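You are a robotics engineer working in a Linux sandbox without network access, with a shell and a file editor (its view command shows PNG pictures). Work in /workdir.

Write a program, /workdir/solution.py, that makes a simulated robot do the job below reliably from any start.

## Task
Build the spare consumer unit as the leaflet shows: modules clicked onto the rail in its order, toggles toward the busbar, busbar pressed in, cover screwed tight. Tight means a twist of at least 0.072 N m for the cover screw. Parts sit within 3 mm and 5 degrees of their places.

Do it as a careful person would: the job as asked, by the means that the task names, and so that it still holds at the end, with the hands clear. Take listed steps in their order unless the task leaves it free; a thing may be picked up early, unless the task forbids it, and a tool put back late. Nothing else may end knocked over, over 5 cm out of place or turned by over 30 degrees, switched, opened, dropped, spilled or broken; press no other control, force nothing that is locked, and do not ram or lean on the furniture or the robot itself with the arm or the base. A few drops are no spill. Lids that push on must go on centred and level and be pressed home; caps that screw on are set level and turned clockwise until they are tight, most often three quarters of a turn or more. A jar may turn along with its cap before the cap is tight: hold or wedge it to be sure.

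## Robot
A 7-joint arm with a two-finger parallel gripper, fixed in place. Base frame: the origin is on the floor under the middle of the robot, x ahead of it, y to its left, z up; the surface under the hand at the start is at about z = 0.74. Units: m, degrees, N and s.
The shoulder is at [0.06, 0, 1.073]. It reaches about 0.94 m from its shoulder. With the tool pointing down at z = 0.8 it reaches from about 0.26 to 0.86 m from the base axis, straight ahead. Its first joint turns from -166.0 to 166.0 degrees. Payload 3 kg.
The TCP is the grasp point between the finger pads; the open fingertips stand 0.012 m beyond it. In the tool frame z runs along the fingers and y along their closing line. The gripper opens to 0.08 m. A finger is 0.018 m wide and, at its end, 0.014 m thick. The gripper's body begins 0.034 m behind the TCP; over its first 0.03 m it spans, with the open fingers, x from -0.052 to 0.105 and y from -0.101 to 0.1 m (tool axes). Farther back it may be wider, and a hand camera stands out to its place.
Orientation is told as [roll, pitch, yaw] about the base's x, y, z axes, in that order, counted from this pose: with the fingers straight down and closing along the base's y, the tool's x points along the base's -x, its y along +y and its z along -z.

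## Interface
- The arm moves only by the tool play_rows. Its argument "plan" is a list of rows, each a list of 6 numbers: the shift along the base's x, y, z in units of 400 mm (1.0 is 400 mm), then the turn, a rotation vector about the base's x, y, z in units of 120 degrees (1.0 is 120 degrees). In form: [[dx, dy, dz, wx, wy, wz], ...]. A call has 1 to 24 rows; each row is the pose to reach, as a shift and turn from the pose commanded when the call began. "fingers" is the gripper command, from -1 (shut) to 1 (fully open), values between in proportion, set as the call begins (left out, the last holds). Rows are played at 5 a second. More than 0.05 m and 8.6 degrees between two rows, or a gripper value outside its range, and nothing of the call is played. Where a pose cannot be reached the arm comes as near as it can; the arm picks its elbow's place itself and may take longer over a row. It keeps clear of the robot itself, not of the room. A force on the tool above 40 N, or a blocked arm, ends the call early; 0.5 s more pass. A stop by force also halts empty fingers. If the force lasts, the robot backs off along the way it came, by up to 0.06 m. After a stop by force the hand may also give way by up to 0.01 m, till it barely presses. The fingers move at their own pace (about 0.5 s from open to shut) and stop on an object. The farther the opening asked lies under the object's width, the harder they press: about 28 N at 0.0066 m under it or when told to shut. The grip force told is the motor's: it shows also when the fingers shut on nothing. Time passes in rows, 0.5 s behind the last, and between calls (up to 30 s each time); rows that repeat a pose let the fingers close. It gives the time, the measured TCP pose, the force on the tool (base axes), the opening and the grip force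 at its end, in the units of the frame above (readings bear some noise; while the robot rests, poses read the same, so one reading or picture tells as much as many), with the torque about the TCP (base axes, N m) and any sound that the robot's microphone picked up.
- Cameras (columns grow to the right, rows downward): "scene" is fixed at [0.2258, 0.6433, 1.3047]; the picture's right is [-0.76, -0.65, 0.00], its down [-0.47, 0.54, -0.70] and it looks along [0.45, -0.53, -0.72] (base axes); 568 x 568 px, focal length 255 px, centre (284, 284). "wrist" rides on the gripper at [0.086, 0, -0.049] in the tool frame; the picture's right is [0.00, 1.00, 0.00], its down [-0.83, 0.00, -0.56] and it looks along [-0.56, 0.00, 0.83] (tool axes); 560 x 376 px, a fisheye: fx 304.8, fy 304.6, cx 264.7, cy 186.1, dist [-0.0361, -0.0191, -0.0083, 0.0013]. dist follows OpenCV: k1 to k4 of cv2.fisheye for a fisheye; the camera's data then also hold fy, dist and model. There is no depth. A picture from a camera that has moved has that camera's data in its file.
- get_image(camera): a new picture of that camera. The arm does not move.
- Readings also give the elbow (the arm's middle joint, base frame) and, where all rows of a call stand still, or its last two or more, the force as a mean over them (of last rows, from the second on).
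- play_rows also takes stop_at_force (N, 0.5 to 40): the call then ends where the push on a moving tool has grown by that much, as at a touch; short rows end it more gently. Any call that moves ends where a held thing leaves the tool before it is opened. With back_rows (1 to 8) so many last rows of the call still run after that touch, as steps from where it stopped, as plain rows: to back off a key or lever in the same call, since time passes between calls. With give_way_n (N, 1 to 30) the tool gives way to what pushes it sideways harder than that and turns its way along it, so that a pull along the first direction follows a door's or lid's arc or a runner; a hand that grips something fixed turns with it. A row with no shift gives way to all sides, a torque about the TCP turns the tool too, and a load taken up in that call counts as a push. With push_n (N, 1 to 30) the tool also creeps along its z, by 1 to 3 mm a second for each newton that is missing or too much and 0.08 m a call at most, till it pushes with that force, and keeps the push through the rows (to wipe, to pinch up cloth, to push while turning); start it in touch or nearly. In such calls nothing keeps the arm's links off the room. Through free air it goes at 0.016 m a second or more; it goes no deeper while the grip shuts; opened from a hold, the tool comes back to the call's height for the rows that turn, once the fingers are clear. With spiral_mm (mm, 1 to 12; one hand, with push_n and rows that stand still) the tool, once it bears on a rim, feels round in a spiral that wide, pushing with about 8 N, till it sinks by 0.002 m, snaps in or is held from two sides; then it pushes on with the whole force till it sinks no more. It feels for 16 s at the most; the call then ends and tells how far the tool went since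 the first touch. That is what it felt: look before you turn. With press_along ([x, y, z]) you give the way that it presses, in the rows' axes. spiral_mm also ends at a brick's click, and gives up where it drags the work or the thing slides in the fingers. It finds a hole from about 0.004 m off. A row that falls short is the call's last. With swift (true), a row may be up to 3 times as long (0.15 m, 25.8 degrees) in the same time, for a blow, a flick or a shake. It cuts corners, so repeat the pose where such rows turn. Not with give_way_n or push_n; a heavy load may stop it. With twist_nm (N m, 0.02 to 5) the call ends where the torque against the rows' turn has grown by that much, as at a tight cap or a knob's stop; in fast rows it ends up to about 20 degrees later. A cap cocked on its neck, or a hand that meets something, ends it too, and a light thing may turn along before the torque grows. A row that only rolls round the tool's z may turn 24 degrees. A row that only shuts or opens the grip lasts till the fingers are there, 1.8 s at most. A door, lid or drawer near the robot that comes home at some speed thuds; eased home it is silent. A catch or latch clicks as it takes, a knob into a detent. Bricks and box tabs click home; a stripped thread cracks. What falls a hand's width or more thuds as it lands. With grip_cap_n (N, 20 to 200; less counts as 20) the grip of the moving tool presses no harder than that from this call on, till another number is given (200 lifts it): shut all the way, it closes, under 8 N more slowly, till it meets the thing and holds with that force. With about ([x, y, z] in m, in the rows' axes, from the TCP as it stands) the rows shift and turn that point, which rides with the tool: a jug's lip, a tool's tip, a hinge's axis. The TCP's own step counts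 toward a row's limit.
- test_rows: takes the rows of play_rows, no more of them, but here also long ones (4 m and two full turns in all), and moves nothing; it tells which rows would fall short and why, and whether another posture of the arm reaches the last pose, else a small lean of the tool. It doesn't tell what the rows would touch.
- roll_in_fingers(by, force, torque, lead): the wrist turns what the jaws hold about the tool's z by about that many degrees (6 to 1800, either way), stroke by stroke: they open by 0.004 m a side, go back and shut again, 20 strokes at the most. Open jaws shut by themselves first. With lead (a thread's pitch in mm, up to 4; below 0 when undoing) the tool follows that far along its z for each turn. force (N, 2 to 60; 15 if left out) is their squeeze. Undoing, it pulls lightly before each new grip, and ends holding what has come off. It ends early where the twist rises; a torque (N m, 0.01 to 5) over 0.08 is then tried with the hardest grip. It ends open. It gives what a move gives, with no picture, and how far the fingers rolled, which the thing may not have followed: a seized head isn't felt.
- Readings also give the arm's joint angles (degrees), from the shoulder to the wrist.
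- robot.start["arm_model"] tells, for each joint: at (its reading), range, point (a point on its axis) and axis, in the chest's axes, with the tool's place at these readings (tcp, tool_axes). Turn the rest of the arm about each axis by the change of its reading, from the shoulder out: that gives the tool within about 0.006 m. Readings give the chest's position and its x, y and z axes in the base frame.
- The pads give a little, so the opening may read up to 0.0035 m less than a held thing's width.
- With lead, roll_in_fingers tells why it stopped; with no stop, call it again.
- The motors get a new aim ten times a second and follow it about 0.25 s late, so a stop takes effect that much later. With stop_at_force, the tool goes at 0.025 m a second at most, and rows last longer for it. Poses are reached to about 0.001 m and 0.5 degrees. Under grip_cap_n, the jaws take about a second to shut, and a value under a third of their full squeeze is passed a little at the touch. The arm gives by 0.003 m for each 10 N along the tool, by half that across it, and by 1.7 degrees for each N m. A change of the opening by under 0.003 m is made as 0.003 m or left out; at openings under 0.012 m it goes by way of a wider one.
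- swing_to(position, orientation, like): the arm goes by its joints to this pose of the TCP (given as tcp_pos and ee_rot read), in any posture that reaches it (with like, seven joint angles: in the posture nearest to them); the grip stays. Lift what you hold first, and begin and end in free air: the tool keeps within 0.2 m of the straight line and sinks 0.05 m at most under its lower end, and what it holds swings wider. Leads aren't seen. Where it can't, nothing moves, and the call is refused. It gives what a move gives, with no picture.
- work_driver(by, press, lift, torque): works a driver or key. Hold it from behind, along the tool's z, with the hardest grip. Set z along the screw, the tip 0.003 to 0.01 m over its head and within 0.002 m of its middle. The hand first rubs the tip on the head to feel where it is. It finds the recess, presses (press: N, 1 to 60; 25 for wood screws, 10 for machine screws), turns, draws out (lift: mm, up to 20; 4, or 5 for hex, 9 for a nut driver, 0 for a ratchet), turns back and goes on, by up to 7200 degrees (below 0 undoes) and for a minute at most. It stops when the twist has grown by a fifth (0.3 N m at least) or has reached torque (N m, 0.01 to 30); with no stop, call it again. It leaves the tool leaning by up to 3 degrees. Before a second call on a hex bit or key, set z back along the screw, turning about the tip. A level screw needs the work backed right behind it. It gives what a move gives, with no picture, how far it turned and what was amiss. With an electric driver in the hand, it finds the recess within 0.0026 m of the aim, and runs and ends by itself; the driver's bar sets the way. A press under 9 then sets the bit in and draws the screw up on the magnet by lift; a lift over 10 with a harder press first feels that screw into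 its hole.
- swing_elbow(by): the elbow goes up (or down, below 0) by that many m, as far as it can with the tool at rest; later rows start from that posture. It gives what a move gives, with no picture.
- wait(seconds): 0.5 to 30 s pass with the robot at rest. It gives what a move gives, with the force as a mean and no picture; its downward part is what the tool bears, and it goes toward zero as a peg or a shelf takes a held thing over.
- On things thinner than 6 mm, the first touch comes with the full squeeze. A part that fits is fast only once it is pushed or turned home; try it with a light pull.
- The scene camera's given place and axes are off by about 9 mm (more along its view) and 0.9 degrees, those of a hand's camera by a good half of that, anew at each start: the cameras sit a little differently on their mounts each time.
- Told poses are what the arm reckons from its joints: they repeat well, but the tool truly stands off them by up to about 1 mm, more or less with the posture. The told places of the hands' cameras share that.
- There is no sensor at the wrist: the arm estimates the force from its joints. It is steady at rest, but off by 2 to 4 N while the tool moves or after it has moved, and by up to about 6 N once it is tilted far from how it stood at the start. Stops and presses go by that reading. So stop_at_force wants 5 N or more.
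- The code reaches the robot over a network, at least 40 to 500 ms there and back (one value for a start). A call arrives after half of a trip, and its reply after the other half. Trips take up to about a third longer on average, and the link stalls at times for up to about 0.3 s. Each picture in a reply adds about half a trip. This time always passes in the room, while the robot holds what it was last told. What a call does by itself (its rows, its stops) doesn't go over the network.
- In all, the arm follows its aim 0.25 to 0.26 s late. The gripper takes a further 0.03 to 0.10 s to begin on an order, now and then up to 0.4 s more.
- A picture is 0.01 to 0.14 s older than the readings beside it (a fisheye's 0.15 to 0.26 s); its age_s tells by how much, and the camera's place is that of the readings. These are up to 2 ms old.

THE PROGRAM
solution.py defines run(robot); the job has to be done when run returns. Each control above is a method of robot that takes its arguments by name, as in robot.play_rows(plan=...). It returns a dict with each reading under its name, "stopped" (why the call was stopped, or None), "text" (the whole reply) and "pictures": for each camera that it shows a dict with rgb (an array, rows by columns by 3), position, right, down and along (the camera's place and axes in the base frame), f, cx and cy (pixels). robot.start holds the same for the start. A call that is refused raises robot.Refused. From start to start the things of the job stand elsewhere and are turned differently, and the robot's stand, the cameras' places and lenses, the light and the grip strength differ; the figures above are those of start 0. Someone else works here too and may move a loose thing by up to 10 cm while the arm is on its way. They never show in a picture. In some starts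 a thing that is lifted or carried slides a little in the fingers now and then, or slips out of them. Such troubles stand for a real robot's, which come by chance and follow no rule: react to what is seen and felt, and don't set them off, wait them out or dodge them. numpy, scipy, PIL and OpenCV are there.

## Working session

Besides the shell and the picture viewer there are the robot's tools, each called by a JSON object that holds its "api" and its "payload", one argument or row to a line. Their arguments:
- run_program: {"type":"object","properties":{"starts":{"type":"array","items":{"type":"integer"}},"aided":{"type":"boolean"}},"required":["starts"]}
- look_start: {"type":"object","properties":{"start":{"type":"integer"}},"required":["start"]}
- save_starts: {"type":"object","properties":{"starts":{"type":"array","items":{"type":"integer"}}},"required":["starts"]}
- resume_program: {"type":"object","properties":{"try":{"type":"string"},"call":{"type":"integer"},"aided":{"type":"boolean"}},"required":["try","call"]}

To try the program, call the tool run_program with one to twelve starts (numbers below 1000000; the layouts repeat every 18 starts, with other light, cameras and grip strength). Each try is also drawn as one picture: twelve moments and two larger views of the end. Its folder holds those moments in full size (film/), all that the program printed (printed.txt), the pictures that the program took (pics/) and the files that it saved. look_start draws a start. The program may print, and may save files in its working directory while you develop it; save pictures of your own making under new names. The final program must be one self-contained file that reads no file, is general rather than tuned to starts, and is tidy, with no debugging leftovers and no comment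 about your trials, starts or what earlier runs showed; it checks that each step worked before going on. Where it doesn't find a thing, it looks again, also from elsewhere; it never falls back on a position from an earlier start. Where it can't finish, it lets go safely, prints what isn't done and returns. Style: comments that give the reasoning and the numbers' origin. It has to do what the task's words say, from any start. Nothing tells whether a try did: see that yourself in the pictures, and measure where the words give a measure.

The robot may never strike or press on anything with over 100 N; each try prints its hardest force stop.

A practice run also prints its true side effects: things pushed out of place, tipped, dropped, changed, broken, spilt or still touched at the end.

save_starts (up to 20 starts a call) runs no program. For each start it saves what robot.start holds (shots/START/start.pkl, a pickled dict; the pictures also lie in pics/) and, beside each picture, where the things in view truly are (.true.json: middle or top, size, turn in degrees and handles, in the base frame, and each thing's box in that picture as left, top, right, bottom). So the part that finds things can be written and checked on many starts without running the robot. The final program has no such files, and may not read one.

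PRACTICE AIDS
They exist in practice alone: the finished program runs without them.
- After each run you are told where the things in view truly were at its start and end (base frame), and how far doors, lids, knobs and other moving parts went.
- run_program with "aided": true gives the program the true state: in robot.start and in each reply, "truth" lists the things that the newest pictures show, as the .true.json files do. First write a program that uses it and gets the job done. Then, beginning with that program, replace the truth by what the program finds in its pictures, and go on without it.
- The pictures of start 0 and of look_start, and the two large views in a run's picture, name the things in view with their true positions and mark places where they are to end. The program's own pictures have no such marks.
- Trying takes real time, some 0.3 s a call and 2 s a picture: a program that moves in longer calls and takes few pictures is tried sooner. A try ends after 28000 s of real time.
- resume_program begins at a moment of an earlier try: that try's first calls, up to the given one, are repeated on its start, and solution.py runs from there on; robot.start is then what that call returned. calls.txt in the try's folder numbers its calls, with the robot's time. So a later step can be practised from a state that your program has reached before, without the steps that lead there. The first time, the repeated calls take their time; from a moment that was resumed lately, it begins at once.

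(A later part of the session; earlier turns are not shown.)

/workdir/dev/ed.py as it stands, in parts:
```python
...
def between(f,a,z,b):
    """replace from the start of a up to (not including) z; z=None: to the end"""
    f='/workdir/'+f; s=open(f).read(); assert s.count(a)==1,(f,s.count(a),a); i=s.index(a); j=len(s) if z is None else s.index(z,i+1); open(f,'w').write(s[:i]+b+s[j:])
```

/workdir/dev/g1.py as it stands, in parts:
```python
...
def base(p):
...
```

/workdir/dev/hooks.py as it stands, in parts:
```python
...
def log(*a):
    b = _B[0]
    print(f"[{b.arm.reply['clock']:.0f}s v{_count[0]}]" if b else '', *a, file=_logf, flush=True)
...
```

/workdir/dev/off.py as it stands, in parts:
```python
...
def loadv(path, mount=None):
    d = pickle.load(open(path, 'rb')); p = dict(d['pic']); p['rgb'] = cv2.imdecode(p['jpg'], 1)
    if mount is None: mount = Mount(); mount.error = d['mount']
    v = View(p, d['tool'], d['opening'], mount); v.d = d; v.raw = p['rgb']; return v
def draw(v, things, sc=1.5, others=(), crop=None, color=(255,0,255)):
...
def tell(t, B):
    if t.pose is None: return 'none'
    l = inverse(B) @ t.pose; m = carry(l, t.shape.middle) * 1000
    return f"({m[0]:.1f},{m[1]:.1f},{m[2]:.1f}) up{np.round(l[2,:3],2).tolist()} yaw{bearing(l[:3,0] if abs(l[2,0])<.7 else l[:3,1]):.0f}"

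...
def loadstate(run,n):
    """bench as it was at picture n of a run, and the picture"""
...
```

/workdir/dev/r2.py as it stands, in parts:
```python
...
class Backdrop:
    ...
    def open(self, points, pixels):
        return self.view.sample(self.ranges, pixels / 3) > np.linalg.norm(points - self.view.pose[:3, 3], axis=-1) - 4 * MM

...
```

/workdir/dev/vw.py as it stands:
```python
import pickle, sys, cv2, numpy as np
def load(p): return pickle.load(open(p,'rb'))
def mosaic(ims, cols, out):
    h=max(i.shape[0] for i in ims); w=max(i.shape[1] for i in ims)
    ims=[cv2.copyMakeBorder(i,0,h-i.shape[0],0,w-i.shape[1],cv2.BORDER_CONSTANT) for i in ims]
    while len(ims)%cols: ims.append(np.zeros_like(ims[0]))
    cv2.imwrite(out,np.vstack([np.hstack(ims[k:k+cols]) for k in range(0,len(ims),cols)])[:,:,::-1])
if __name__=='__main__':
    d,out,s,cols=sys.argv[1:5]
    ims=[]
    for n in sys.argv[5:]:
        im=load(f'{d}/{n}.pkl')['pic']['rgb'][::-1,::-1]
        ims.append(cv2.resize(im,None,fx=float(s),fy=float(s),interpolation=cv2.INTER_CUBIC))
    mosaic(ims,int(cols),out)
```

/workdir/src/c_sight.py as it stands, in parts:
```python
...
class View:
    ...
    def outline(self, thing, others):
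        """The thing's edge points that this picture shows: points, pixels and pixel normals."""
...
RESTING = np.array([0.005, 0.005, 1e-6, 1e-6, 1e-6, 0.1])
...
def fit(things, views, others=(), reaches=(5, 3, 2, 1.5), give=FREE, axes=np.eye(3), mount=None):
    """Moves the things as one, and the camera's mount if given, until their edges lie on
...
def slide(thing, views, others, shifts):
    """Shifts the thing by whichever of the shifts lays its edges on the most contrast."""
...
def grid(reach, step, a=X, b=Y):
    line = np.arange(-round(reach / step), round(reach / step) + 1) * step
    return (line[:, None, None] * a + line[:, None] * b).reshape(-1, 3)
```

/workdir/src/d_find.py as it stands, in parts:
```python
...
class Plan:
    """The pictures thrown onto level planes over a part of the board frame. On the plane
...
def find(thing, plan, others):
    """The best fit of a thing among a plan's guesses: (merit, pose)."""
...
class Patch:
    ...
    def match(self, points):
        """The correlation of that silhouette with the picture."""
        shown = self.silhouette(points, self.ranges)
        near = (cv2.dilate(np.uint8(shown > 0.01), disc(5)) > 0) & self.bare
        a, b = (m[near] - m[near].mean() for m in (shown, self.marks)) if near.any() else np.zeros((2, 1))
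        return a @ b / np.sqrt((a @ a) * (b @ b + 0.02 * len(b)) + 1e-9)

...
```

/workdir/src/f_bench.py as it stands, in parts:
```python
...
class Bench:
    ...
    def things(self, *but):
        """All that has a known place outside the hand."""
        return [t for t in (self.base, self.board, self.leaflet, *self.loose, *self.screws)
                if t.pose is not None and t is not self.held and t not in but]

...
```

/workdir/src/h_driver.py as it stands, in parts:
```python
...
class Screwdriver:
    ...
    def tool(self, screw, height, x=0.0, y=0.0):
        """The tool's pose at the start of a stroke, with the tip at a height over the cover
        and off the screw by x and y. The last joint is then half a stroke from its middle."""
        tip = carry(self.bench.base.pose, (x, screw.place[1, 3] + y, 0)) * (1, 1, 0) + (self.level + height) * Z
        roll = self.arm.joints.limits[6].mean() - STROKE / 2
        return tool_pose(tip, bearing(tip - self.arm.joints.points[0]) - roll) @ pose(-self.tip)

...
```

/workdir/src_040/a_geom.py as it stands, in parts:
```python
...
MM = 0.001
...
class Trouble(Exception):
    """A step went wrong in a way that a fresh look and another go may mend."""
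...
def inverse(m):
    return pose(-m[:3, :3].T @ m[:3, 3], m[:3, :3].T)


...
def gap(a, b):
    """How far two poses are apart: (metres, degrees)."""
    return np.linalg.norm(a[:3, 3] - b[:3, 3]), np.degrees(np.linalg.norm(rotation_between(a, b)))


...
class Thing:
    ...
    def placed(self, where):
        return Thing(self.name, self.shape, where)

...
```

```bash
cd /workdir && cat > dev/c4.py <<'E'
from off import *
import os
runs=sorted(glob.glob('/workdir/runs/040*')+glob.glob('/workdir/runs/036*')+glob.glob('/workdir/runs/034*')+glob.glob('/workdir/runs/039*'))[int(sys.argv[1])::2]
for r in runs:
    run=r.split('/')[-1]
    if not os.path.exists(r+'/v021.pkl'): continue
    b0,_=loadstate(run,21); b,_=loadstate(run,21)
    if b0.leaflet.pose is None: continue
    for p in b.loose+b.screws: p.pose=None
    views=[loadv(f'{r}/v{n:03d}.pkl',b.mount) for n in range(9,20)]
    plan=Plan(views,b.frame,(-0.28, 0.2, -0.52, 0.52),.003); out=[]
    for p in b.loose:
        m,w=find(p,plan,b.things()); p.pose=w if m>.2 else None
        same=[q for q in b0.loose if q.name==p.name and q.pose is not None]
        ok=p.pose is not None and any(np.linalg.norm(q.middle-p.middle)<.003 and (gap(q.pose,p.pose)[1]<8 or p in (b.cover,b.busbar,b.driver)) for q in same)
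        out.append(f'{m:.2f}'+('' if ok else '!'+p.name))
    print(run,*out,flush=True)
E
export OMP_NUM_THREADS=1; (./o c4.py 0 > /tmp/c40 2>&1 & ./o c4.py 1 > /tmp/c41 2>&1; wait); cat /tmp/c40 /tmp/c41 | sort
```

```text
034_start36 0.81 0.41 0.42 0.61 0.66 0.49 0.59 0.54 0.65 0.78 0.51 0.62
034_start38 0.81 0.44 0.44 0.62 0.66 0.51 0.59 0.52 0.68 0.52 0.49 0.47!busbar
034_start41 0.82 0.42 0.44 0.63 0.64 0.63 0.56 0.53 0.61 0.61 0.68 0.64
034_start44 0.78 0.35 0.45 0.63 0.68 0.48 0.58 0.53 0.65 0.65 0.51 0.69
034_start45 0.83 0.45 0.53 0.60 0.61 0.55 0.58 0.58 0.68 0.66 0.63 0.75
034_start47 0.78 0.41 0.46 0.64 0.69 0.53 0.66 0.62 0.63 0.68 0.52 0.53
034_start53 0.74 0.43!screwdriver 0.47 0.56 0.56 0.46 0.54 0.53 0.62 0.78 0.49 0.65
036_start38 0.80 0.38 0.40 0.59 0.58 0.39 0.56 0.45 0.67 0.46 0.44 0.41
036_start44 0.80 0.35 0.44 0.62 0.66 0.51 0.59 0.53 0.65 0.65 0.52 0.68
036_start47 0.77 0.39 0.45 0.61 0.69 0.53 0.67 0.62 0.62 0.67 0.50 0.61
036_start53 0.72 0.38 0.45 0.53 0.56 0.46 0.53 0.52 0.60 0.78 0.49 0.64
036_start55 0.83 0.47 0.50 0.70 0.72 0.68 0.63 0.56 0.68 0.54 0.77 0.53
036_start60 0.81 0.46 0.44 0.69 0.66 0.54 0.60 0.56 0.68 0.60 0.51 0.66
039_start0 0.79 0.44 0.49 0.65 0.66 0.51 0.59 0.59 0.66 0.77 0.56 0.62
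039_start1 0.83 0.49 0.47 0.67 0.73 0.70 0.59 0.59 0.69 0.60 0.79 0.63
039_start13 0.83 0.42 0.44 0.63 0.65 0.50 0.57 0.51 0.63 0.54 0.46 0.80
039_start2 0.84 0.45 0.54 0.66 0.64 0.51 0.64 0.56 0.65 0.62 0.55 0.37
039_start7 0.83 0.42 0.48 0.64 0.64 0.51 0.60 0.56 0.66 0.56 0.50 0.59
040_start19 0.79 0.38 0.47 0.63 0.67 0.67 0.59 0.49 0.65 0.55 0.75 0.49
040_start25 0.84 0.46 0.51 0.72 0.68 0.52 0.65 0.58 0.69 0.52 0.56 0.65
040_start30 0.58 0.32 0.46 0.54 0.59 0.45 0.48 0.44 0.55 0.56 0.61 0.45
040_start32 0.78 0.47 0.48 0.64 0.60 0.46 0.55 0.53 0.60 0.60 0.54 0.64
040_start34 0.79 0.46 0.57 0.64 0.70 0.67 0.61 0.60 0.64 0.62 0.66 0.67
040_start62 0.82 0.47 0.54 0.70 0.67 0.52 0.62 0.61 0.69 0.72 0.58 0.58
```

```bash
cd /workdir && W=150 ./lg 040_start25 2150 2400 "  measure|posture|  test|out of reach|sighting" | head -60; for s in 19 34 62; do echo == $s; W=130 ./lg 040_start$s 0 4000 "^xx" | grep -E "TROUBLE|pop|gone|take False|peck|land False" | grep -v "mount_next\|travel TR"; done
```

```text
[2151s v127]   screw 2 0.85 (-50.8,-370.1,3.7) yaw178.6
[2151s v127] move screw (-50.8,-370.1,3.7) yaw178.6 (-50.5,-359.6,15.9) y89 p50 -> (0.3,-114.9,76.0) yaw-134.9 (7.6,-122.2,88.2) y135 p-31 w8 cost 2.4
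[2157s v128]   screw 3 0.86 (-50.8,-370.1,3.7) yaw179.5
[2162s v128]   feel False (-50.3,-360.3,21.3) y90 p50 F [ 1.2 -2.8 -3.5]
[2167s v128]   feel True (-51.8,-359.0,14.4) y90 p50 F [ 0.8 -2.  -3.6]
[2171s v128]   lowered (-51.0,-370.2,3.2) yaw179.5 (-51.4,-359.6,15.2) y90 p50
[2175s v128] take True w 0.0077
[2179s v129] inspect [-0.  0.  0.] [0. 0. 0.]
[2179s v129]   align (0.0,-0.4,0.0) yaw0.1
[2186s v129]   feel True (7.6,-113.2,90.9) yaw-134.6 F [-1.7  0.5 -1.2]
[2186s v129]     tip [   7.5 -112.9   72.9] [-1.7  0.5 -1.2] 0.0077
[2186s v129]     tip [   7.5 -112.9   72.9] [-1.7  0.5 -1.2] 0.0077
[2188s v129]     tip [ 1.00e-01 -1.13e+02  7.32e+01] [-1.6  0.8  3.5] 0.0077
[2190s v129]     tip [   0.3 -114.2   73.2] [-1.7 -0.5  2.7] 0.0077
[2193s v129]     tip [  -1.  -113.    73.1] [-2.9  0.6  3.8] 0.0077
[2195s v129]     tip [   0.7 -114.6   73.3] [-2.8  1.   2.6] 0.0077
[2198s v129]     tip [  -1.2 -112.1   73.2] [-2.  -0.3  3.9] 0.0077
[2200s v129]     tip [   0.  -112.9   73.3] [-2.3 -1.3  3.3] 0.0077
[2202s v129]     tip [  -0.2 -113.8   73.1] [-2.5 -0.1  3.8] 0.0077
[2204s v129]     tip [   0.6 -113.7   73. ] [-2.2  0.6  1.9] 0.0077
[2207s v129]     tip [  -0.  -113.8   73. ] [-2.  -0.2  3. ] 0.0077
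[2209s v129]     tip [-1.000e-01 -1.124e+02  7.280e+01] [-2.3 -0.4  3.2] 0.0077
[2212s v129]     tip [  -0.8 -113.8   72.7] [-1.9 -1.   3.7] 0.0077
[2214s v129]     tip [   1.4 -114.5   72.8] [-3.   0.3  3.9] 0.0077
[2216s v129]     tip [  -1.3 -112.    72.8] [-1.5  0.2  1.8] 0.0077
[2219s v129]     tip [   1.5 -113.4   72.9] [-2.9 -0.2  2.1] 0.0077
[2221s v129]     tip [   0.5 -114.6   72.8] [-2.7 -0.5  2.5] 0.0077
[2223s v129]     tip [ 1.000e-01 -1.117e+02  7.280e+01] [-2.8 -0.4  3.2] 0.0077
[2226s v129]     tip [  -1.2 -112.3   72.8] [-2.2 -0.2  3. ] 0.0077
[2228s v129]     tip [   1.5 -114.3   72.8] [-3.4  0.4  1.9] 0.0077
[2230s v129]     tip [   0.5 -115.4   72.8] [-3.8  0.6  1.4] 0.0077
[2233s v129]     tip [  -1.1 -111.2   72.8] [-3.2 -1.   2.4] 0.0077
[2235s v129]     tip [  -1.7 -112.4   72.6] [-2.3 -0.1  3. ] 0.0077
[2237s v129]     tip [   2.  -115.6   72.6] [-1.3 -0.1  1.6] 0.0077
[2240s v129]     tip [  -2.6 -111.3   72.6] [-2.3  0.4  3.2] 0.0077
[2242s v129]     tip [   2.2 -114.4   72.5] [-1.7  0.5  1.5] 0.0077
[2244s v129]     tip [   1.5 -115.6   72.8] [-2.5  0.6  1.8] 0.0077
[2247s v129]     tip [  -1.7 -111.2   72.6] [-1.1  0.8  1.9] 0.0077
[2249s v129]     tip [  -2.9 -111.4   72.8] [-2.6  0.6  1.9] 0.0077
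[2251s v129]     tip [   0.9 -111.9   72.6] [-2.7 -0.1  2.7] 0.0077
[2254s v129]     tip [  -1.4 -114.5   72.4] [-2.2 -0.6  2.3] 0.0077
[2256s v129]     tip [   1.2 -113.    72.4] [-2.5  0.   1.1] 0.0077
[2258s v129]     tip [  -0.4 -114.6   72.7] [-2.8  0.1  1.9] 0.0077
[2261s v129]     tip [   0.6 -111.1   72.4] [-2.9 -0.5  0. ] 0.0077
[2263s v129]     tip [  -1.9 -113.4   72.6] [-2.2  0.6 -0.2] 0.0077
[2265s v129]     tip [   1.8 -115.5   72.6] [-2.3 -0.2  1.3] 0.0077
[2268s v129]     tip [  -2.5 -110.5   72.1] [-1.8 -0.2  1.6] 0.0077
[2272s v129]   feel True (-2.1,-110.7,90.2) yaw-135.2 F [-1.6  0.4 -0.5]
[2272s v129]     tip [  -2.4 -110.3   72.2] [-1.6  0.4 -0.5] 0.0077
[2272s v129] peck TROUBLE the screw doesn't find its hole
[2272s v129] insert TROUBLE the screw doesn't find its hole
[2272s v129] set_screw TROUBLE the screw doesn't find its hole
[2288s v129]   feel True (-148.9,370.4,4.0) up[-0.0, 0.99, 0.15] yaw-90.3 F [-0.6 -1.8 -0.7]
[2294s v129] freed
[2310s v131]   screw 1 0.9 (-136.5,371.6,3.7) yaw-95.3
[2315s v132]   screw 2 0.87 (-136.9,371.5,3.7) yaw-94.8
[2315s v132] move screw (-136.9,371.5,3.7) yaw-94.8 (-147.3,372.4,15.9) y175 p50 -> (0.2,-113.4,76.0) yaw-144.9 (6.1,-121.9,88.2) y125 p-31 w8 cost 1.
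[2322s v133]   screw 3 0.86 (-136.9,371.4,3.7) yaw-95.0
[2326s v133]   feel False (-147.0,372.6,21.3) y175 p50 F [-0.4 -1.4 -2.2]
[2328s v133]   feel False (-147.7,372.6,14.5) y175 p50 F [ 0.2 -1.8  1.5]
== 19
[120s v24] gone ['red breaker']
[260s v41]     ! heard: snap, pop F [-1.2 -2.4 15.8] w 0.0447 q 
[624s v79] take False w 0.04
[792s v97]   peck [0. 0.] (3.6, 1.5, 0.7)
[898s v109]   peck [0. 0.] (3.6, 1.5, 0.7)
== 34
[185s v30] gone ['red breaker']
[228s v38] move TROUBLE stopped in row 4: the held thing left the tool; the commanded pose is now the measured one
[228s v38] take TROUBLE stopped in row 4: the held thing left the tool; the commanded pose is now the measured one
[255s v44] gone ['red breaker']
[710s v89]     ! heard: pop, pop F [-1.5  0.  -0.2] w 0.0445 q [56.4, 34.0, 16.2, 109.8, -14.8, 38.4, -53.5]
[814s v99] take False w 0.0395
[1003s v117]   peck [-1. -1.] (3.6, 1.5, 0.7)
[1021s v117]   peck [-1.7 -1.7] (2.1, 1.1, 0.5)
[1085s v123] move TROUBLE stopped in row 11: the held thing left the tool; the commanded pose is now the measured one
[1085s v123] insert TROUBLE stopped in row 11: the held thing left the tool; the commanded pose is now the measured one
[1085s v123] set_screw TROUBLE stopped in row 11: the held thing left the tool; the commanded pose is now the measured one
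[1169s v135]   peck [0. 0.] (3.6, 1.5, 0.7)
[1323s v140]   land False expected 3.71 is 8.19 []
[1412s v141]   land False expected 1.7 is 5.3 []
[1470s v142]   land False expected 1.7 is 4.4 []
[1528s v143]   land False expected 1.01 is 4.01 []
[1545s v144]   land False expected 1.01 is 3.2 [0. 0.]
[1722s v145]   land False expected 1.71 is 4.99 []
== 62
[119s v24] gone ['yellow breaker']
[419s v54]     ! heard: snap, pop F [-1.3 -2.7 17.7] w 0.0448 q 
[470s v59] gone ['blue breaker']
[739s v90] take False w 0.0396
[784s v97] align TROUBLE the unit isn't where it was
[784s v97] mount_busbar TROUBLE the unit isn't where it was
[809s v99] take False w 0.04
[897s v106] move TROUBLE stopped in row 8: the held thing left the tool; the commanded pose is now the measured one
[897s v106] rescue TROUBLE stopped in row 8: the held thing left the tool; the commanded pose is now the measured one
[1087s v133]   peck [0. 0.] (3.6, 1.5, 0.7)
[1222s v147]   peck [-0.5  0.5] (3.6, 1.5, 0.7)
[1660s v153]   land False expected 3.12 is 5.8 []
```

```bash
cd /workdir && cat > dev/c5.py <<'E'
from off import *
import re
ims=[]
for f in sorted(glob.glob('/workdir/runs/040*/log.txt')+glob.glob('/workdir/runs/036*/log.txt')):
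    run=f.split('/')[-2]; out=[]
    for l in open(f):
        m=re.match(r'\[\d+s v(\d+)\] +align',l)
        if not m: continue
        b,v=loadstate(run,int(m.group(1)))
        if b.held is not b.busbar and 'TROUBLE' not in l: continue
        if b.held is None: continue
        others=b.things(b.base)+[b.held.placed(v.tool@b.in_hand)]
        t=b.base.placed(b.base.pose); s=fit([t],[v],others,(4,3,2,1.5),RESTING)
        group=[x.placed(x.pose) for x in [b.base]+[x for x in b.modules if x.mounted]]
        o2=[o for o in others if o not in b.modules or not o.mounted]
        s2=fit(group,[v],o2,(4,3,2,1.5),RESTING)
        print(run,m.group(1),'TROUBLE' in l,round(s,2),tell(t,b.frame),round(s2,2),tell(group[0],b.frame),len(v.outline(t,others)[0]))
        if 'TROUBLE' in l: ims.append(draw(v,[t],1.5,others))
cv2.imwrite('/workdir/pics/a.png',np.hstack(ims)[::-1,::-1,::-1])
E
export OMP_NUM_THREADS=1; ./o c5.py | sed 's/up\[[^]]*\]//g'
```

```text
036_start44 94 False 0.6 (-1.7,0.3,34.5)  yaw-0 0.44 (-1.5,1.1,34.4)  yaw-0 268
036_start47 147 False 0.8 (0.4,0.5,34.5)  yaw-0 0.54 (0.5,0.4,34.5)  yaw-0 225
036_start47 151 False 0.83 (0.7,0.6,34.5)  yaw-0 0.52 (0.7,0.4,34.5)  yaw-0 224
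036_start47 155 False 0.74 (0.9,1.1,34.5)  yaw-0 0.47 (1.0,0.6,34.5)  yaw-0 231
036_start47 159 False 0.74 (0.8,0.9,34.5)  yaw-0 0.47 (0.8,0.8,34.5)  yaw-0 224
036_start47 163 False 0.83 (0.6,0.6,34.5)  yaw0 0.52 (0.8,0.7,34.5)  yaw-0 220
036_start53 117 False 0.46 (1.1,0.7,34.5)  yaw-0 0.4 (1.2,0.0,34.5)  yaw-0 212
036_start55 80 False 0.74 (0.8,1.3,34.5)  yaw0 0.54 (0.9,1.1,34.5)  yaw0 231
036_start60 93 False 0.58 (1.1,1.3,34.5)  yaw-0 0.44 (1.1,0.8,34.5)  yaw-0 238
040_start19 82 False 0.57 (0.9,0.8,34.5)  yaw0 0.51 (0.8,0.7,34.5)  yaw0 407
040_start25 90 True 0.45 (1.5,-0.8,34.5)  yaw0 0.49 (1.0,-1.3,34.5)  yaw0 361
040_start25 94 False 0.78 (0.2,-1.5,34.5)  yaw0 0.59 (0.3,-1.5,34.5)  yaw0 839
040_start32 90 False 0.56 (1.2,1.6,34.5)  yaw0 0.44 (0.7,0.4,34.5)  yaw0 423
040_start34 102 False 0.69 (0.4,1.0,34.4)  yaw-0 0.5 (0.1,0.7,34.4)  yaw0 428
040_start39 121 False 0.77 (-0.0,0.3,34.4)  yaw0 0.62 (-0.0,0.3,34.4)  yaw0 869
040_start62 97 True 0.48 (1.7,1.0,34.5)  yaw-0 0.46 (1.6,0.0,34.5)  yaw-0 450
040_start62 102 False 0.78 (0.3,0.2,34.5)  yaw0 0.66 (0.3,0.0,34.5)  yaw0 1037
```

View /workdir/pics/a.png

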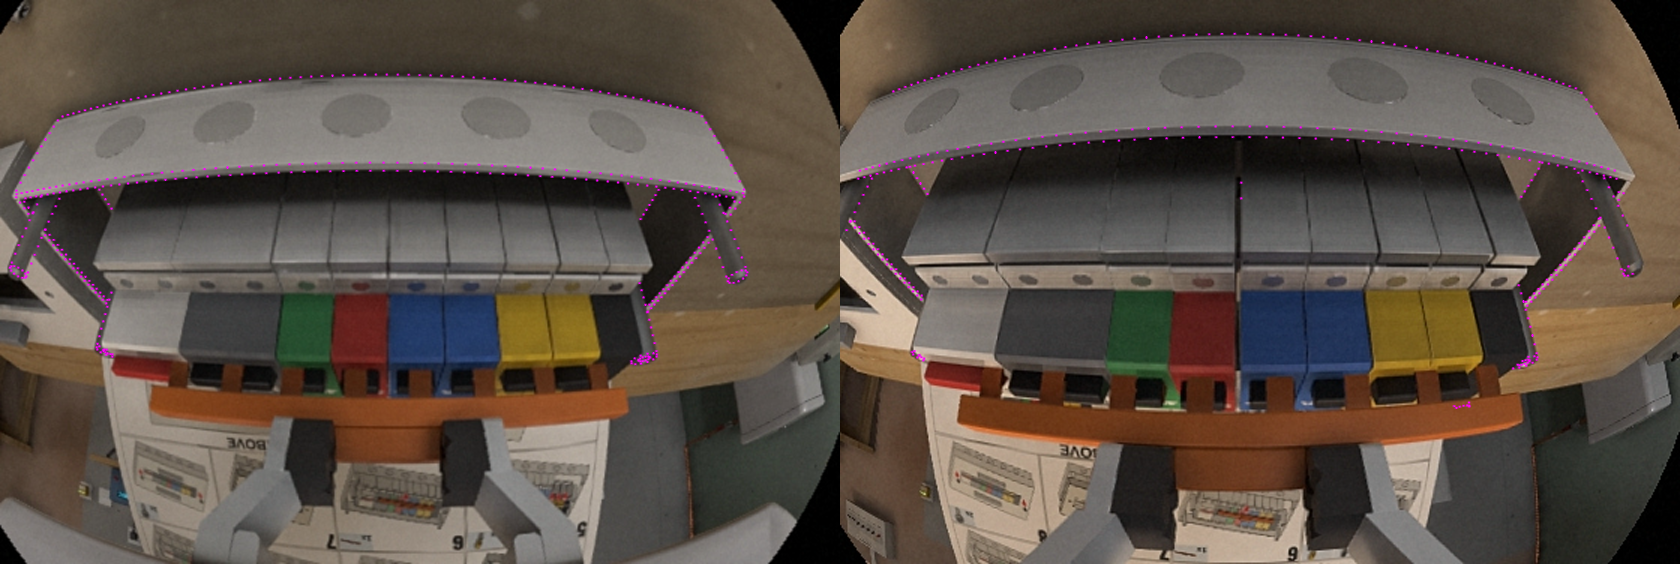

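```bash
cd /workdir && cat > /tmp/e2.py <<'E'
from ed import *
f='src/f_bench.py'
between(f,'''        for reach in (0, 0.015, 0.11):''','''        for thing in self.things():
            if thing is self.base''','''        fits = []
        for reach in (0, 0.015, 0.11):
            trial = shown.placed(shown.pose)
            slide(trial, [view], others, grid(reach, max(MM, reach / 50)))
            # A fit from further off has to be clearly better.
            fits.append((fit([trial], [view], others, (4, 3, 2, 1.5), RESTING) - 0.05 * len(fits), trial.pose))
            if fits[-1][0] > 0.5:
                break
        share, where = max(fits, key=lambda f: f[0])
        if share < 0.35:
            raise Trouble("the unit isn't where it was")
        moved = where @ inverse(shown.pose)
''')
E
PYTHONPATH=dev python3 /tmp/e2.py && ./build.sh dev/hooks.py
```

```text
(no output)
```

{"api": "run_program", "payload": {
  "starts": [48,40,42,46,51,64,67]
}}

```text
start 48: the program ran to its end; ended at 438 s after 242 calls; force stops 0; side effects: none; picture: runs/041_start48/film.png
truly, at the start (base frame, m): front cover middle [0.658, -0.038, 0.778], turned -90.0 degrees; main switch middle [0.663, 0.51, 0.79], turned -90.0 degrees; safety switch middle [0.663, 0.58, 0.79], turned -90.0 degrees; forty amp breaker middle [0.533, 0.545, 0.79], turned -90.0 degrees; thirty-two amp breaker middle [0.663, 0.44, 0.79], turned -90.0 degrees; sixteen amp breaker middle [0.533, 0.635, 0.79], turned -90.0 degrees; sixteen amp breaker middle [0.533, 0.445, 0.79], turned -90.0 degrees; six amp breaker middle [0.533, 0.495, 0.79], turned -90.0 degrees; six amp breaker middle [0.663, 0.64, 0.79], turned -90.0 degrees; blank module middle [0.533, 0.59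, 0.786], turned -90.0 degrees; busbar middle [0.46, 0.289, 0.756], turned -111.0 degrees; cover screw middle [0.534, 0.285, 0.755], turned 94.0 degrees; cover screw middle [0.488, -0.037, 0.755], turned 160.0 degrees; consumer unit board middle [0.598, 0.25, 0.754], turned -90.0 degrees; consumer unit base middle [0.648, 0.25, 0.787], turned -90.0 degrees
truly, at the end (base frame, m): front cover middle [0.658, -0.038, 0.778], turned -90.0 degrees; main switch middle [0.663, 0.51, 0.79], turned -90.0 degrees; safety switch middle [0.663, 0.58, 0.79], turned -90.0 degrees; forty amp breaker middle [0.533, 0.545, 0.79], turned -90.0 degrees; thirty-two amp breaker middle [0.663, 0.44, 0.79], turned -90.0 degrees; sixteen amp breaker middle [0.533, 0.635, 0.79], turned -90.0 degrees; sixteen amp breaker middle [0.533, 0.445, 0.79], turned -90.0 degrees; six amp breaker middle [0.533, 0.495, 0.79], turned -90.0 degrees; six amp breaker middle [0.663, 0.64, 0.79], turned -90.0 degrees; blank module middle [0.533, 0.59, 0.786], turned -90.0 degrees; busbar middle [0.46, 0.289, 0.756], turned -111.0 degrees; consumer unit base middle [0.648, 0.25, 0.787], turned -90.0 degrees; consumer unit leaflet middle [0.891, 0.177, 0.873], turned -87.0 degrees; consumer unit board middle [0.598, 0.25, 0.754], turned -90.0 degrees; bench leaf middle [1.033, 0.25, 0.619], turned to -0.0 degrees (shut 0.0, open 90.0)
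truly, parts that move: bench leaf turns from 0 (shut) to 90 (open) degrees: -0 at the start, -0 to -0 on the way, -0 at the end
clock 423 cpu 191 heard {'snap': 0, 'pop': 0}
Gave up: there is no way to take the cover screw.
Not done: main switch not mounted, safety switch not mounted, green breaker not mounted, red breaker not mounted, blue breaker not mounted, blue breaker not mounted, yellow breaker not mounted, yellow breaker not mounted, blank module not mounted, busbar not mounted, cover not mounted, cover screw not mounted, cover screw not mounted.

start 40: the program ran to its end; ended at 1963 s after 1293 calls; force stops 0; side effects: none; picture: runs/041_start40/film.png
truly, at the start (base frame, m): front cover middle [0.563, 0.297, 0.778], turned -45.0 degrees; main switch middle [0.19, 0.682, 0.77], turned 88.0 degrees; safety switch middle [0.14, 0.739, 0.77], turned 80.0 degrees; forty amp breaker middle [0.062, 0.621, 0.79], turned -45.0 degrees; thirty-two amp breaker middle [0.229, 0.638, 0.79], turned -45.0 degrees; sixteen amp breaker middle [-0.001, 0.684, 0.79], turned -45.0 degrees; sixteen amp breaker middle [0.133, 0.55, 0.79], turned -45.0 degrees; six amp breaker middle [0.098, 0.585, 0.79], turned -45.0 degrees; six amp breaker middle [0.087, 0.78, 0.79], turned -45.0 degrees; blank module middle [0.031, 0.653, 0.786], turned -45.0 degrees; busbar middle [0.171, 0.432, 0.756], turned 20.0 degrees; cover screw middle [0.279, 0.327, 0.756], turned -25.0 degrees; cover screw middle [0.438, 0.189, 0.756], turned 154.0 degrees; consumer unit base middle [0.352, 0.493, 0.787], turned -45.0 degrees; consumer unit board middle [0.317, 0.458, 0.754], turned -45.0 degrees; cross screwdriver middle [0.479, 0.204, 0.767], turned -45.0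 degrees
truly, at the end (base frame, m): front cover middle [0.352, 0.494, 0.814], turned -45.0 degrees; main switch middle [0.41, 0.437, 0.797], turned -45.0 degrees; safety switch middle [0.384, 0.462, 0.797], turned -45.0 degrees; forty amp breaker middle [0.365, 0.482, 0.797], turned -45.0 degrees; thirty-two amp breaker middle [0.352, 0.494, 0.797], turned -45.0 degrees; sixteen amp breaker middle [0.327, 0.52, 0.797], turned -45.0 degrees; sixteen amp breaker middle [0.34, 0.507, 0.797], turned -45.0 degrees; six amp breaker middle [0.314, 0.533, 0.797], turned -45.0 degrees; six amp breaker middle [0.302, 0.545, 0.797], turned -45.0 degrees; blank module middle [0.289, 0.558, 0.793], turned -45.0 degrees; cover screw middle [0.432, 0.414, 0.819], turned -131.0 degrees; cross screwdriver middle [0.482, 0.213, 0.767], turned -46.0 degrees; consumer unit board middle [0.317, 0.459, 0.754], turned -45.0 degrees; consumer unit base middle [0.352, 0.494, 0.787], turned -45.0 degrees
clock 1962 cpu 131 heard {'snap': 10, 'pop': 0}
The unit is built and both screws are tight.

start 42: the program ran to its end; ended at 1777 s after 1283 calls; force stops 0; side effects: none; picture: runs/041_start42/film.png
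truly, at the start (base frame, m): front cover middle [0.374, -0.561, 0.778], turned -54.0 degrees; main switch middle [0.759, -0.108, 0.79], turned -135.0 degrees; safety switch middle [0.808, -0.058, 0.79], turned -135.0 degrees; forty amp breaker middle [0.692, 0.009, 0.79], turned -135.0 degrees; thirty-two amp breaker middle [0.709, -0.157, 0.79], turned -135.0 degrees; sixteen amp breaker middle [0.755, 0.072, 0.79], turned -135.0 degrees; sixteen amp breaker middle [0.621, -0.062, 0.79], turned -135.0 degrees; six amp breaker middle [0.656, -0.027, 0.79], turned -135.0 degrees; six amp breaker middle [0.851, -0.016, 0.79], turned -135.0 degrees; blank module middle [0.723, 0.041, 0.786], turned -135.0 degrees; busbar middle [0.543, -0.138, 0.756], turned 66.0 degrees; cover screw middle [0.235, -0.355, 0.755], turned 174.0 degrees; consumer unit board middle [0.529, -0.246, 0.754], turned -135.0 degrees; consumer unit base middle [0.564, -0.281, 0.787], turned -135.0 degrees; cross screwdriver middle [0.275, -0.409, 0.767], turned -135.0 degrees
truly, at the end (base frame, m): front cover middle [0.566, -0.28, 0.814], turned -135.0 degrees; main switch middle [0.508, -0.338, 0.797], turned -135.0 degrees; safety switch middle [0.534, -0.313, 0.797], turned -135.0 degrees; forty amp breaker middle [0.553, -0.294, 0.797], turned -135.0 degrees; thirty-two amp breaker middle [0.566, -0.281, 0.797], turned -135.0 degrees; sixteen amp breaker middle [0.591, -0.255, 0.796], turned -135.0 degrees; sixteen amp breaker middle [0.578, -0.268, 0.797], turned -135.0 degrees; six amp breaker middle [0.604, -0.243, 0.797], turned -135.0 degrees; six amp breaker middle [0.617, -0.23, 0.797], turned -135.0 degrees; blank module middle [0.629, -0.217, 0.793], turned -135.0 degrees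; cover screw middle [0.646, -0.201, 0.819], turned -64.0 degrees; cover screw middle [0.486, -0.361, 0.819], turned -167.0 degrees; cross screwdriver middle [0.277, -0.41, 0.767], turned -135.0 degrees; consumer unit board middle [0.53, -0.246, 0.754], turned -135.0 degrees; consumer unit base middle [0.566, -0.281, 0.787], turned -135.0 degrees
truly, parts that move: bench leaf turns from 0 (shut) to 90 (open) degrees: -0 at the start, -0 to -0 on the way, -0 at the end
clock 1777 cpu 134 heard {'snap': 11, 'pop': 1}
The unit is built and both screws are tight.

start 46: the program ran to its end; ended at 1765 s after 1337 calls; force stops 0; side effects: none; picture: runs/041_start46/film.png
truly, at the start (base frame, m): front cover middle [0.608, -0.088, 0.778], turned -90.0 degrees; main switch middle [0.692, 0.45, 0.77], turned -8.0 degrees; safety switch middle [0.613, 0.53, 0.79], turned -90.0 degrees; forty amp breaker middle [0.483, 0.495, 0.79], turned -90.0 degrees; thirty-two amp breaker middle [0.613, 0.39, 0.79], turned -90.0 degrees; sixteen amp breaker middle [0.483, 0.585, 0.79], turned -90.0 degrees; sixteen amp breaker middle [0.483, 0.395, 0.79], turned -90.0 degrees; six amp breaker middle [0.483, 0.445, 0.79], turned -90.0 degrees; six amp breaker middle [0.613, 0.59, 0.79], turned -90.0 degrees; blank module middle [0.483, 0.54, 0.786], turned -90.0 degrees; busbar middle [0.439, 0.307, 0.756], turned -62.0 degrees; cover screw middle [0.42, 0.199, 0.756], turned 148.0 degrees; cover screw middle [0.428, -0.033, 0.763], turned -90.0 degrees; cross screwdriver middle [0.483, -0.095, 0.767], turned -90.0 degrees; consumer unit board middle [0.548, 0.2, 0.754], turned -90.0 degrees
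truly, at the end (base frame, m): front cover middle [0.599, 0.2, 0.814], turned -90.0 degrees; main switch middle [0.599, 0.119, 0.797], turned -90.0 degrees; safety switch middle [0.599, 0.155, 0.797], turned -90.0 degrees; forty amp breaker middle [0.599, 0.182, 0.797], turned -90.0 degrees; thirty-two amp breaker middle [0.599, 0.2, 0.797], turned -90.0 degrees; sixteen amp breaker middle [0.599, 0.236, 0.796], turned -90.0 degrees; sixteen amp breaker middle [0.599, 0.218, 0.797], turned -90.0 degrees; six amp breaker middle [0.599, 0.254, 0.796], turned -90.0 degrees; six amp breaker middle [0.599, 0.271, 0.796], turned -90.0 degrees; blank module middle [0.599, 0.29, 0.793], turned -90.0 degrees; cover screw middle [0.599, 0.087, 0.819], turned -170.0 degrees; cross screwdriver middle [0.485, -0.094, 0.76], turned -91.0 degrees; consumer unit board middle [0.549, 0.2, 0.754], turned -90.0 degrees; consumer unit base middle [0.599, 0.2, 0.787], turned -90.0 degrees; consumer unit leaflet middle [0.835, 0.134, 0.873], turned -89.0 degrees
clock 1765 cpu 150 heard {'snap': 13, 'pop': 3}
The unit is built and both screws are tight.

start 51: the program ran to its end; ended at 2290 s after 1415 calls; force stops 0; side effects: none; picture: runs/041_start51/film.png
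truly, at the start (base frame, m): front cover middle [0.598, 0.332, 0.778], turned -45.0 degrees; main switch middle [0.238, 0.764, 0.77], turned 85.0 degrees; safety switch middle [0.167, 0.716, 0.77], turned 31.0 degrees; forty amp breaker middle [0.098, 0.656, 0.79], turned -45.0 degrees; thirty-two amp breaker middle [0.264, 0.674, 0.79], turned -45.0 degrees; sixteen amp breaker middle [0.034, 0.72, 0.79], turned -45.0 degrees; sixteen amp breaker middle [0.168, 0.585, 0.79], turned -45.0 degrees; six amp breaker middle [0.133, 0.621, 0.79], turned -45.0 degrees; six amp breaker middle [0.123, 0.815, 0.79], turned -45.0 degrees; blank module middle [0.066, 0.688, 0.786], turned -45.0 degrees; busbar middle [0.139, 0.497, 0.756], turned 158.0 degrees; cover screw middle [0.402, 0.325, 0.756], turned 128.0 degrees; consumer unit board middle [0.352, 0.493, 0.754], turned -45.0 degrees; consumer unit base middle [0.388, 0.529, 0.787], turned -45.0 degrees; cross screwdriver middle [0.515, 0.239, 0.767], turned -45.0 degrees; consumer unit leaflet middle [0.52, 0.735, 0.873], turned -47.0 degrees
truly, at the end (base frame, m): front cover middle [0.388, 0.531, 0.814], turned -45.0 degrees; main switch middle [0.445, 0.473, 0.797], turned -45.0 degrees; safety switch middle [0.42, 0.498, 0.797], turned -45.0 degrees; forty amp breaker middle [0.401, 0.517, 0.797], turned -45.0 degrees; thirty-two amp breaker middle [0.388, 0.53, 0.797], turned -45.0 degrees; sixteen amp breaker middle [0.362, 0.555, 0.797], turned -45.0 degrees; sixteen amp breaker middle [0.375, 0.543, 0.797], turned -45.0 degrees; six amp breaker middle [0.337, 0.581, 0.797], turned -45.0 degrees; six amp breaker middle [0.35, 0.568, 0.797], turned -45.0 degrees; blank module middle [0.324, 0.594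, 0.793], turned -46.0 degrees; cover screw middle [0.468, 0.45, 0.819], turned 9.0 degrees; cross screwdriver middle [0.527, 0.251, 0.767], turned -34.0 degrees; consumer unit board middle [0.353, 0.494, 0.754], turned -45.0 degrees; consumer unit base middle [0.388, 0.53, 0.787], turned -45.0 degrees
truly, parts that move: bench leaf turns from 0 (shut) to 90 (open) degrees: -0 at the start, -0 to -0 on the way, -0 at the end
clock 2290 cpu 137 heard {'snap': 10, 'pop': 0}
The unit is built and both screws are tight.

start 64: the program ran to its end; ended at 1593 s after 1115 calls; force stops 1, the hardest at 40 N; side effects: none; picture: runs/041_start64/film.png
truly, at the start (base frame, m): front cover middle [0.608, -0.088, 0.778], turned -90.0 degrees; main switch middle [0.692, 0.45, 0.77], turned -8.0 degrees; safety switch middle [0.613, 0.53, 0.79], turned -90.0 degrees; forty amp breaker middle [0.483, 0.495, 0.79], turned -90.0 degrees; thirty-two amp breaker middle [0.613, 0.39, 0.79], turned -90.0 degrees; sixteen amp breaker middle [0.483, 0.585, 0.79], turned -90.0 degrees; sixteen amp breaker middle [0.483, 0.395, 0.79], turned -90.0 degrees; six amp breaker middle [0.483, 0.445, 0.79], turned -90.0 degrees; six amp breaker middle [0.613, 0.59, 0.79], turned -90.0 degrees; blank module middle [0.483, 0.54, 0.786], turned -90.0 degrees; busbar middle [0.439, 0.307, 0.756], turned -62.0 degrees
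truly, at the end (base frame, m): front cover middle [0.598, 0.2, 0.814], turned -90.0 degrees; main switch middle [0.599, 0.119, 0.797], turned -90.0 degrees; safety switch middle [0.599, 0.155, 0.797], turned -90.0 degrees; forty amp breaker middle [0.599, 0.182, 0.796], turned -90.0 degrees; thirty-two amp breaker middle [0.599, 0.2, 0.796], turned -90.0 degrees; sixteen amp breaker middle [0.599, 0.236, 0.797], turned -90.0 degrees; sixteen amp breaker middle [0.599, 0.218, 0.796], turned -90.0 degrees; six amp breaker middle [0.599, 0.272, 0.797], turned -90.0 degrees; six amp breaker middle [0.599, 0.254, 0.797], turned -90.0 degrees; blank module middle [0.599, 0.29, 0.793], turned -90.0 degrees; cover screw middle [0.599, 0.087, 0.819], turned -60.0 degrees; cross screwdriver middle [0.486, -0.096, 0.767], turned -91.0 degrees; consumer unit board middle [0.549, 0.2, 0.754], turned -90.0 degrees; consumer unit base middle [0.599, 0.2, 0.787], turned -90.0 degrees; consumer unit leaflet middle [0.835, 0.134, 0.873], turned -89.0 degrees
truly, parts that move: bench leaf turns from 0 (shut) to 90 (open) degrees: -0 at the start, -0 to -0 on the way, -0 at the end
clock 1592 cpu 114 heard {'snap': 12, 'pop': 2}
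The unit is built and both screws are tight.

start 67: the program ran to its end; ended at 1386 s after 1055 calls; force stops 0; side effects: none; picture: runs/041_start67/film.png
truly, at the start (base frame, m): front cover middle [0.634, 0.368, 0.778], turned -45.0 degrees; main switch middle [0.25, 0.759, 0.79], turned -45.0 degrees; safety switch middle [0.2, 0.808, 0.79], turned -45.0 degrees; forty amp breaker middle [0.133, 0.692, 0.79], turned -45.0 degrees; thirty-two amp breaker middle [0.299, 0.709, 0.79], turned -45.0 degrees; sixteen amp breaker middle [0.069, 0.755, 0.79], turned -45.0 degrees; sixteen amp breaker middle [0.204, 0.621, 0.79], turned -45.0 degrees; six amp breaker middle [0.168, 0.656, 0.79], turned -45.0 degrees; six amp breaker middle [0.158, 0.851, 0.79], turned -45.0 degrees; blank module middle [0.101, 0.723, 0.786], turned -45.0 degrees; busbar middle [0.317, 0.458, 0.768], turned -45.0 degrees; consumer unit board middle [0.387, 0.529, 0.754], turned -45.0 degrees; consumer unit base middle [0.423, 0.564, 0.787], turned -45.0 degrees
truly, at the end (base frame, m): front cover middle [0.422, 0.564, 0.814], turned -45.0 degrees; main switch middle [0.48, 0.507, 0.797], turned -45.0 degrees; safety switch middle [0.454, 0.532, 0.797], turned -45.0 degrees; forty amp breaker middle [0.435, 0.551, 0.797], turned -45.0 degrees; thirty-two amp breaker middle [0.422, 0.564, 0.797], turned -45.0 degrees; sixteen amp breaker middle [0.397, 0.589, 0.796], turned -45.0 degrees; sixteen amp breaker middle [0.41, 0.577, 0.796], turned -45.0 degrees; six amp breaker middle [0.371, 0.615, 0.797], turned -45.0 degrees; six amp breaker middle [0.384, 0.602, 0.797], turned -46.0 degrees; blank module middle [0.359, 0.628, 0.793], turned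 -45.0 degrees; cover screw middle [0.502, 0.484, 0.819], turned -6.0 degrees; cross screwdriver middle [0.552, 0.276, 0.767], turned -46.0 degrees; consumer unit board middle [0.387, 0.529, 0.754], turned -45.0 degrees; consumer unit base middle [0.422, 0.564, 0.787], turned -45.0 degrees; consumer unit leaflet middle [0.628, 0.681, 0.873], turned -42.0 degrees
truly, parts that move: bench leaf turns from 0 (shut) to 90 (open) degrees: -0 at the start, -0 to -0 on the way, -0 at the end
clock 1386 cpu 80 heard {'snap': 13, 'pop': 3}
The unit is built and both screws are tight.
```

```bash
cd /workdir && W=170 ./lg 041_start48 0 500 "sighting|  feel|lowered|inspect|align|press|heard|take True|  test" | head -60
```

```text
[71s v19] find cover 0.6 (9.9,-288.0,25.7) yaw-179.9
[71s v19] find screwdriver 0.31 (-114.9,-295.4,11.8) up[0.0, 1.0, 0.05] yaw-180.0
[71s v19] find green breaker 0.49 (-114.9,295.1,37.6) yaw-0.3
[71s v19] find red breaker 0.54 (14.9,190.0,37.7) yaw-0.1
[71s v19] find blue breaker 0.67 (-114.9,195.0,37.7) yaw-0.2
[71s v19] find blue breaker 0.54 (-114.8,385.0,37.6) yaw0.1
[71s v19] find yellow breaker 0.61 (15.1,389.8,37.6) yaw0.1
[71s v19] find yellow breaker 0.47 (-114.8,245.0,37.6) yaw-0.2
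[71s v19] find main switch 0.56 (15.0,259.9,37.6) yaw0.0
[71s v19] find safety switch 0.56 (15.0,329.8,37.6) yaw-0.1
[71s v19] find blank module 0.7 (-114.9,340.1,34.0) yaw0.0
[71s v19] find busbar 0.27 (-187.8,39.2,4.2) up[-1.0, 0.0, -0.0] yaw-111.1
[104s v20]   screw 1 0.92 (-114.1,35.2,3.7) yaw-54.8
[108s v21]   screw 2 0.89 (-114.5,35.4,3.7) yaw-53.5
[114s v22]   screw 1 0.9 (-160.4,-286.7,3.7) yaw127.1
[118s v23]   screw 2 0.48 (-160.4,-286.7,3.7) yaw127.2
[123s v24]   screw 1 0.65 (131.8,173.0,-8.3) yaw-10.6
[125s v25]   screw 2 0.65 (132.5,173.0,-8.3) yaw-21.3
[128s v26]   screw 3 0.63 (132.6,173.4,-8.3) yaw-22.7
[140s v27]   screw 4 0.51 (135.3,166.6,-8.3) yaw-118.0
[216s v45]     posture [33.0, 11.0, -61.0, 126.0, 17.0, 64.0, 12.0]
[217s v46]     ! out of reach, approached as far as the arm can: row 1 F [-0.1  3.2 -0.2] w 0.0801 q [32.9, 11.4, -60.9, 125.6, 17.0, 63.6, 11.9]
[233s v48]   screw 1 0.68 (133.2,173.2,-8.3) yaw-22.6
[235s v49]   screw 2 0.69 (133.5,173.0,-8.3) yaw-29.4
[238s v50]   screw 3 0.65 (133.0,173.3,-8.3) yaw-23.3
[251s v51]   screw 4 0.56 (134.1,173.1,-8.3) yaw-33.8
[263s v52]   screw 1 0.73 (200.5,207.1,-8.3) yaw-21.2
[270s v54]   screw 1 0.73 (200.3,207.3,-8.3) yaw-24.4
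[270s v54] next_move TROUBLE there is no way to take the screw
[270s v54] rescue TROUBLE there is no way to take the screw
[285s v54] freed
[292s v56]   screw 1 0.71 (200.1,207.5,-8.3) yaw-21.4
[292s v56] next_move TROUBLE there is no way to take the screw
[292s v56] rescue TROUBLE there is no way to take the screw
[306s v56] freed
[314s v58]   screw 1 0.73 (200.5,207.8,-8.3) yaw-22.6
[314s v58] next_move TROUBLE there is no way to take the screw
[314s v58] rescue TROUBLE there is no way to take the screw
[328s v58] freed
[336s v60]   screw 1 0.73 (201.4,207.8,-8.3) yaw-27.1
[336s v60] next_move TROUBLE there is no way to take the screw
[336s v60] rescue TROUBLE there is no way to take the screw
[351s v60] freed
[358s v62]   screw 1 0.72 (200.7,207.6,-8.3) yaw-30.0
[358s v62] next_move TROUBLE there is no way to take the screw
[358s v62] rescue TROUBLE there is no way to take the screw
[372s v62] freed
[379s v64]   screw 1 0.71 (200.5,207.3,-8.3) yaw-26.3
[379s v64] next_move TROUBLE there is no way to take the screw
[379s v64] rescue TROUBLE there is no way to take the screw
[393s v64] freed
[401s v66]   screw 1 0.73 (200.9,207.6,-8.3) yaw-25.7
[401s v66] next_move TROUBLE there is no way to take the screw
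[401s v66] rescue TROUBLE there is no way to take the screw
[416s v66] freed
[423s v68]   screw 1 0.72 (201.1,207.2,-8.3) yaw-29.8
[423s v68] next_move TROUBLE there is no way to take the screw
[423s v68] rescue TROUBLE there is no way to take the screw
[423s v68] Traceback (most recent call last):
[438s v68] freed
```

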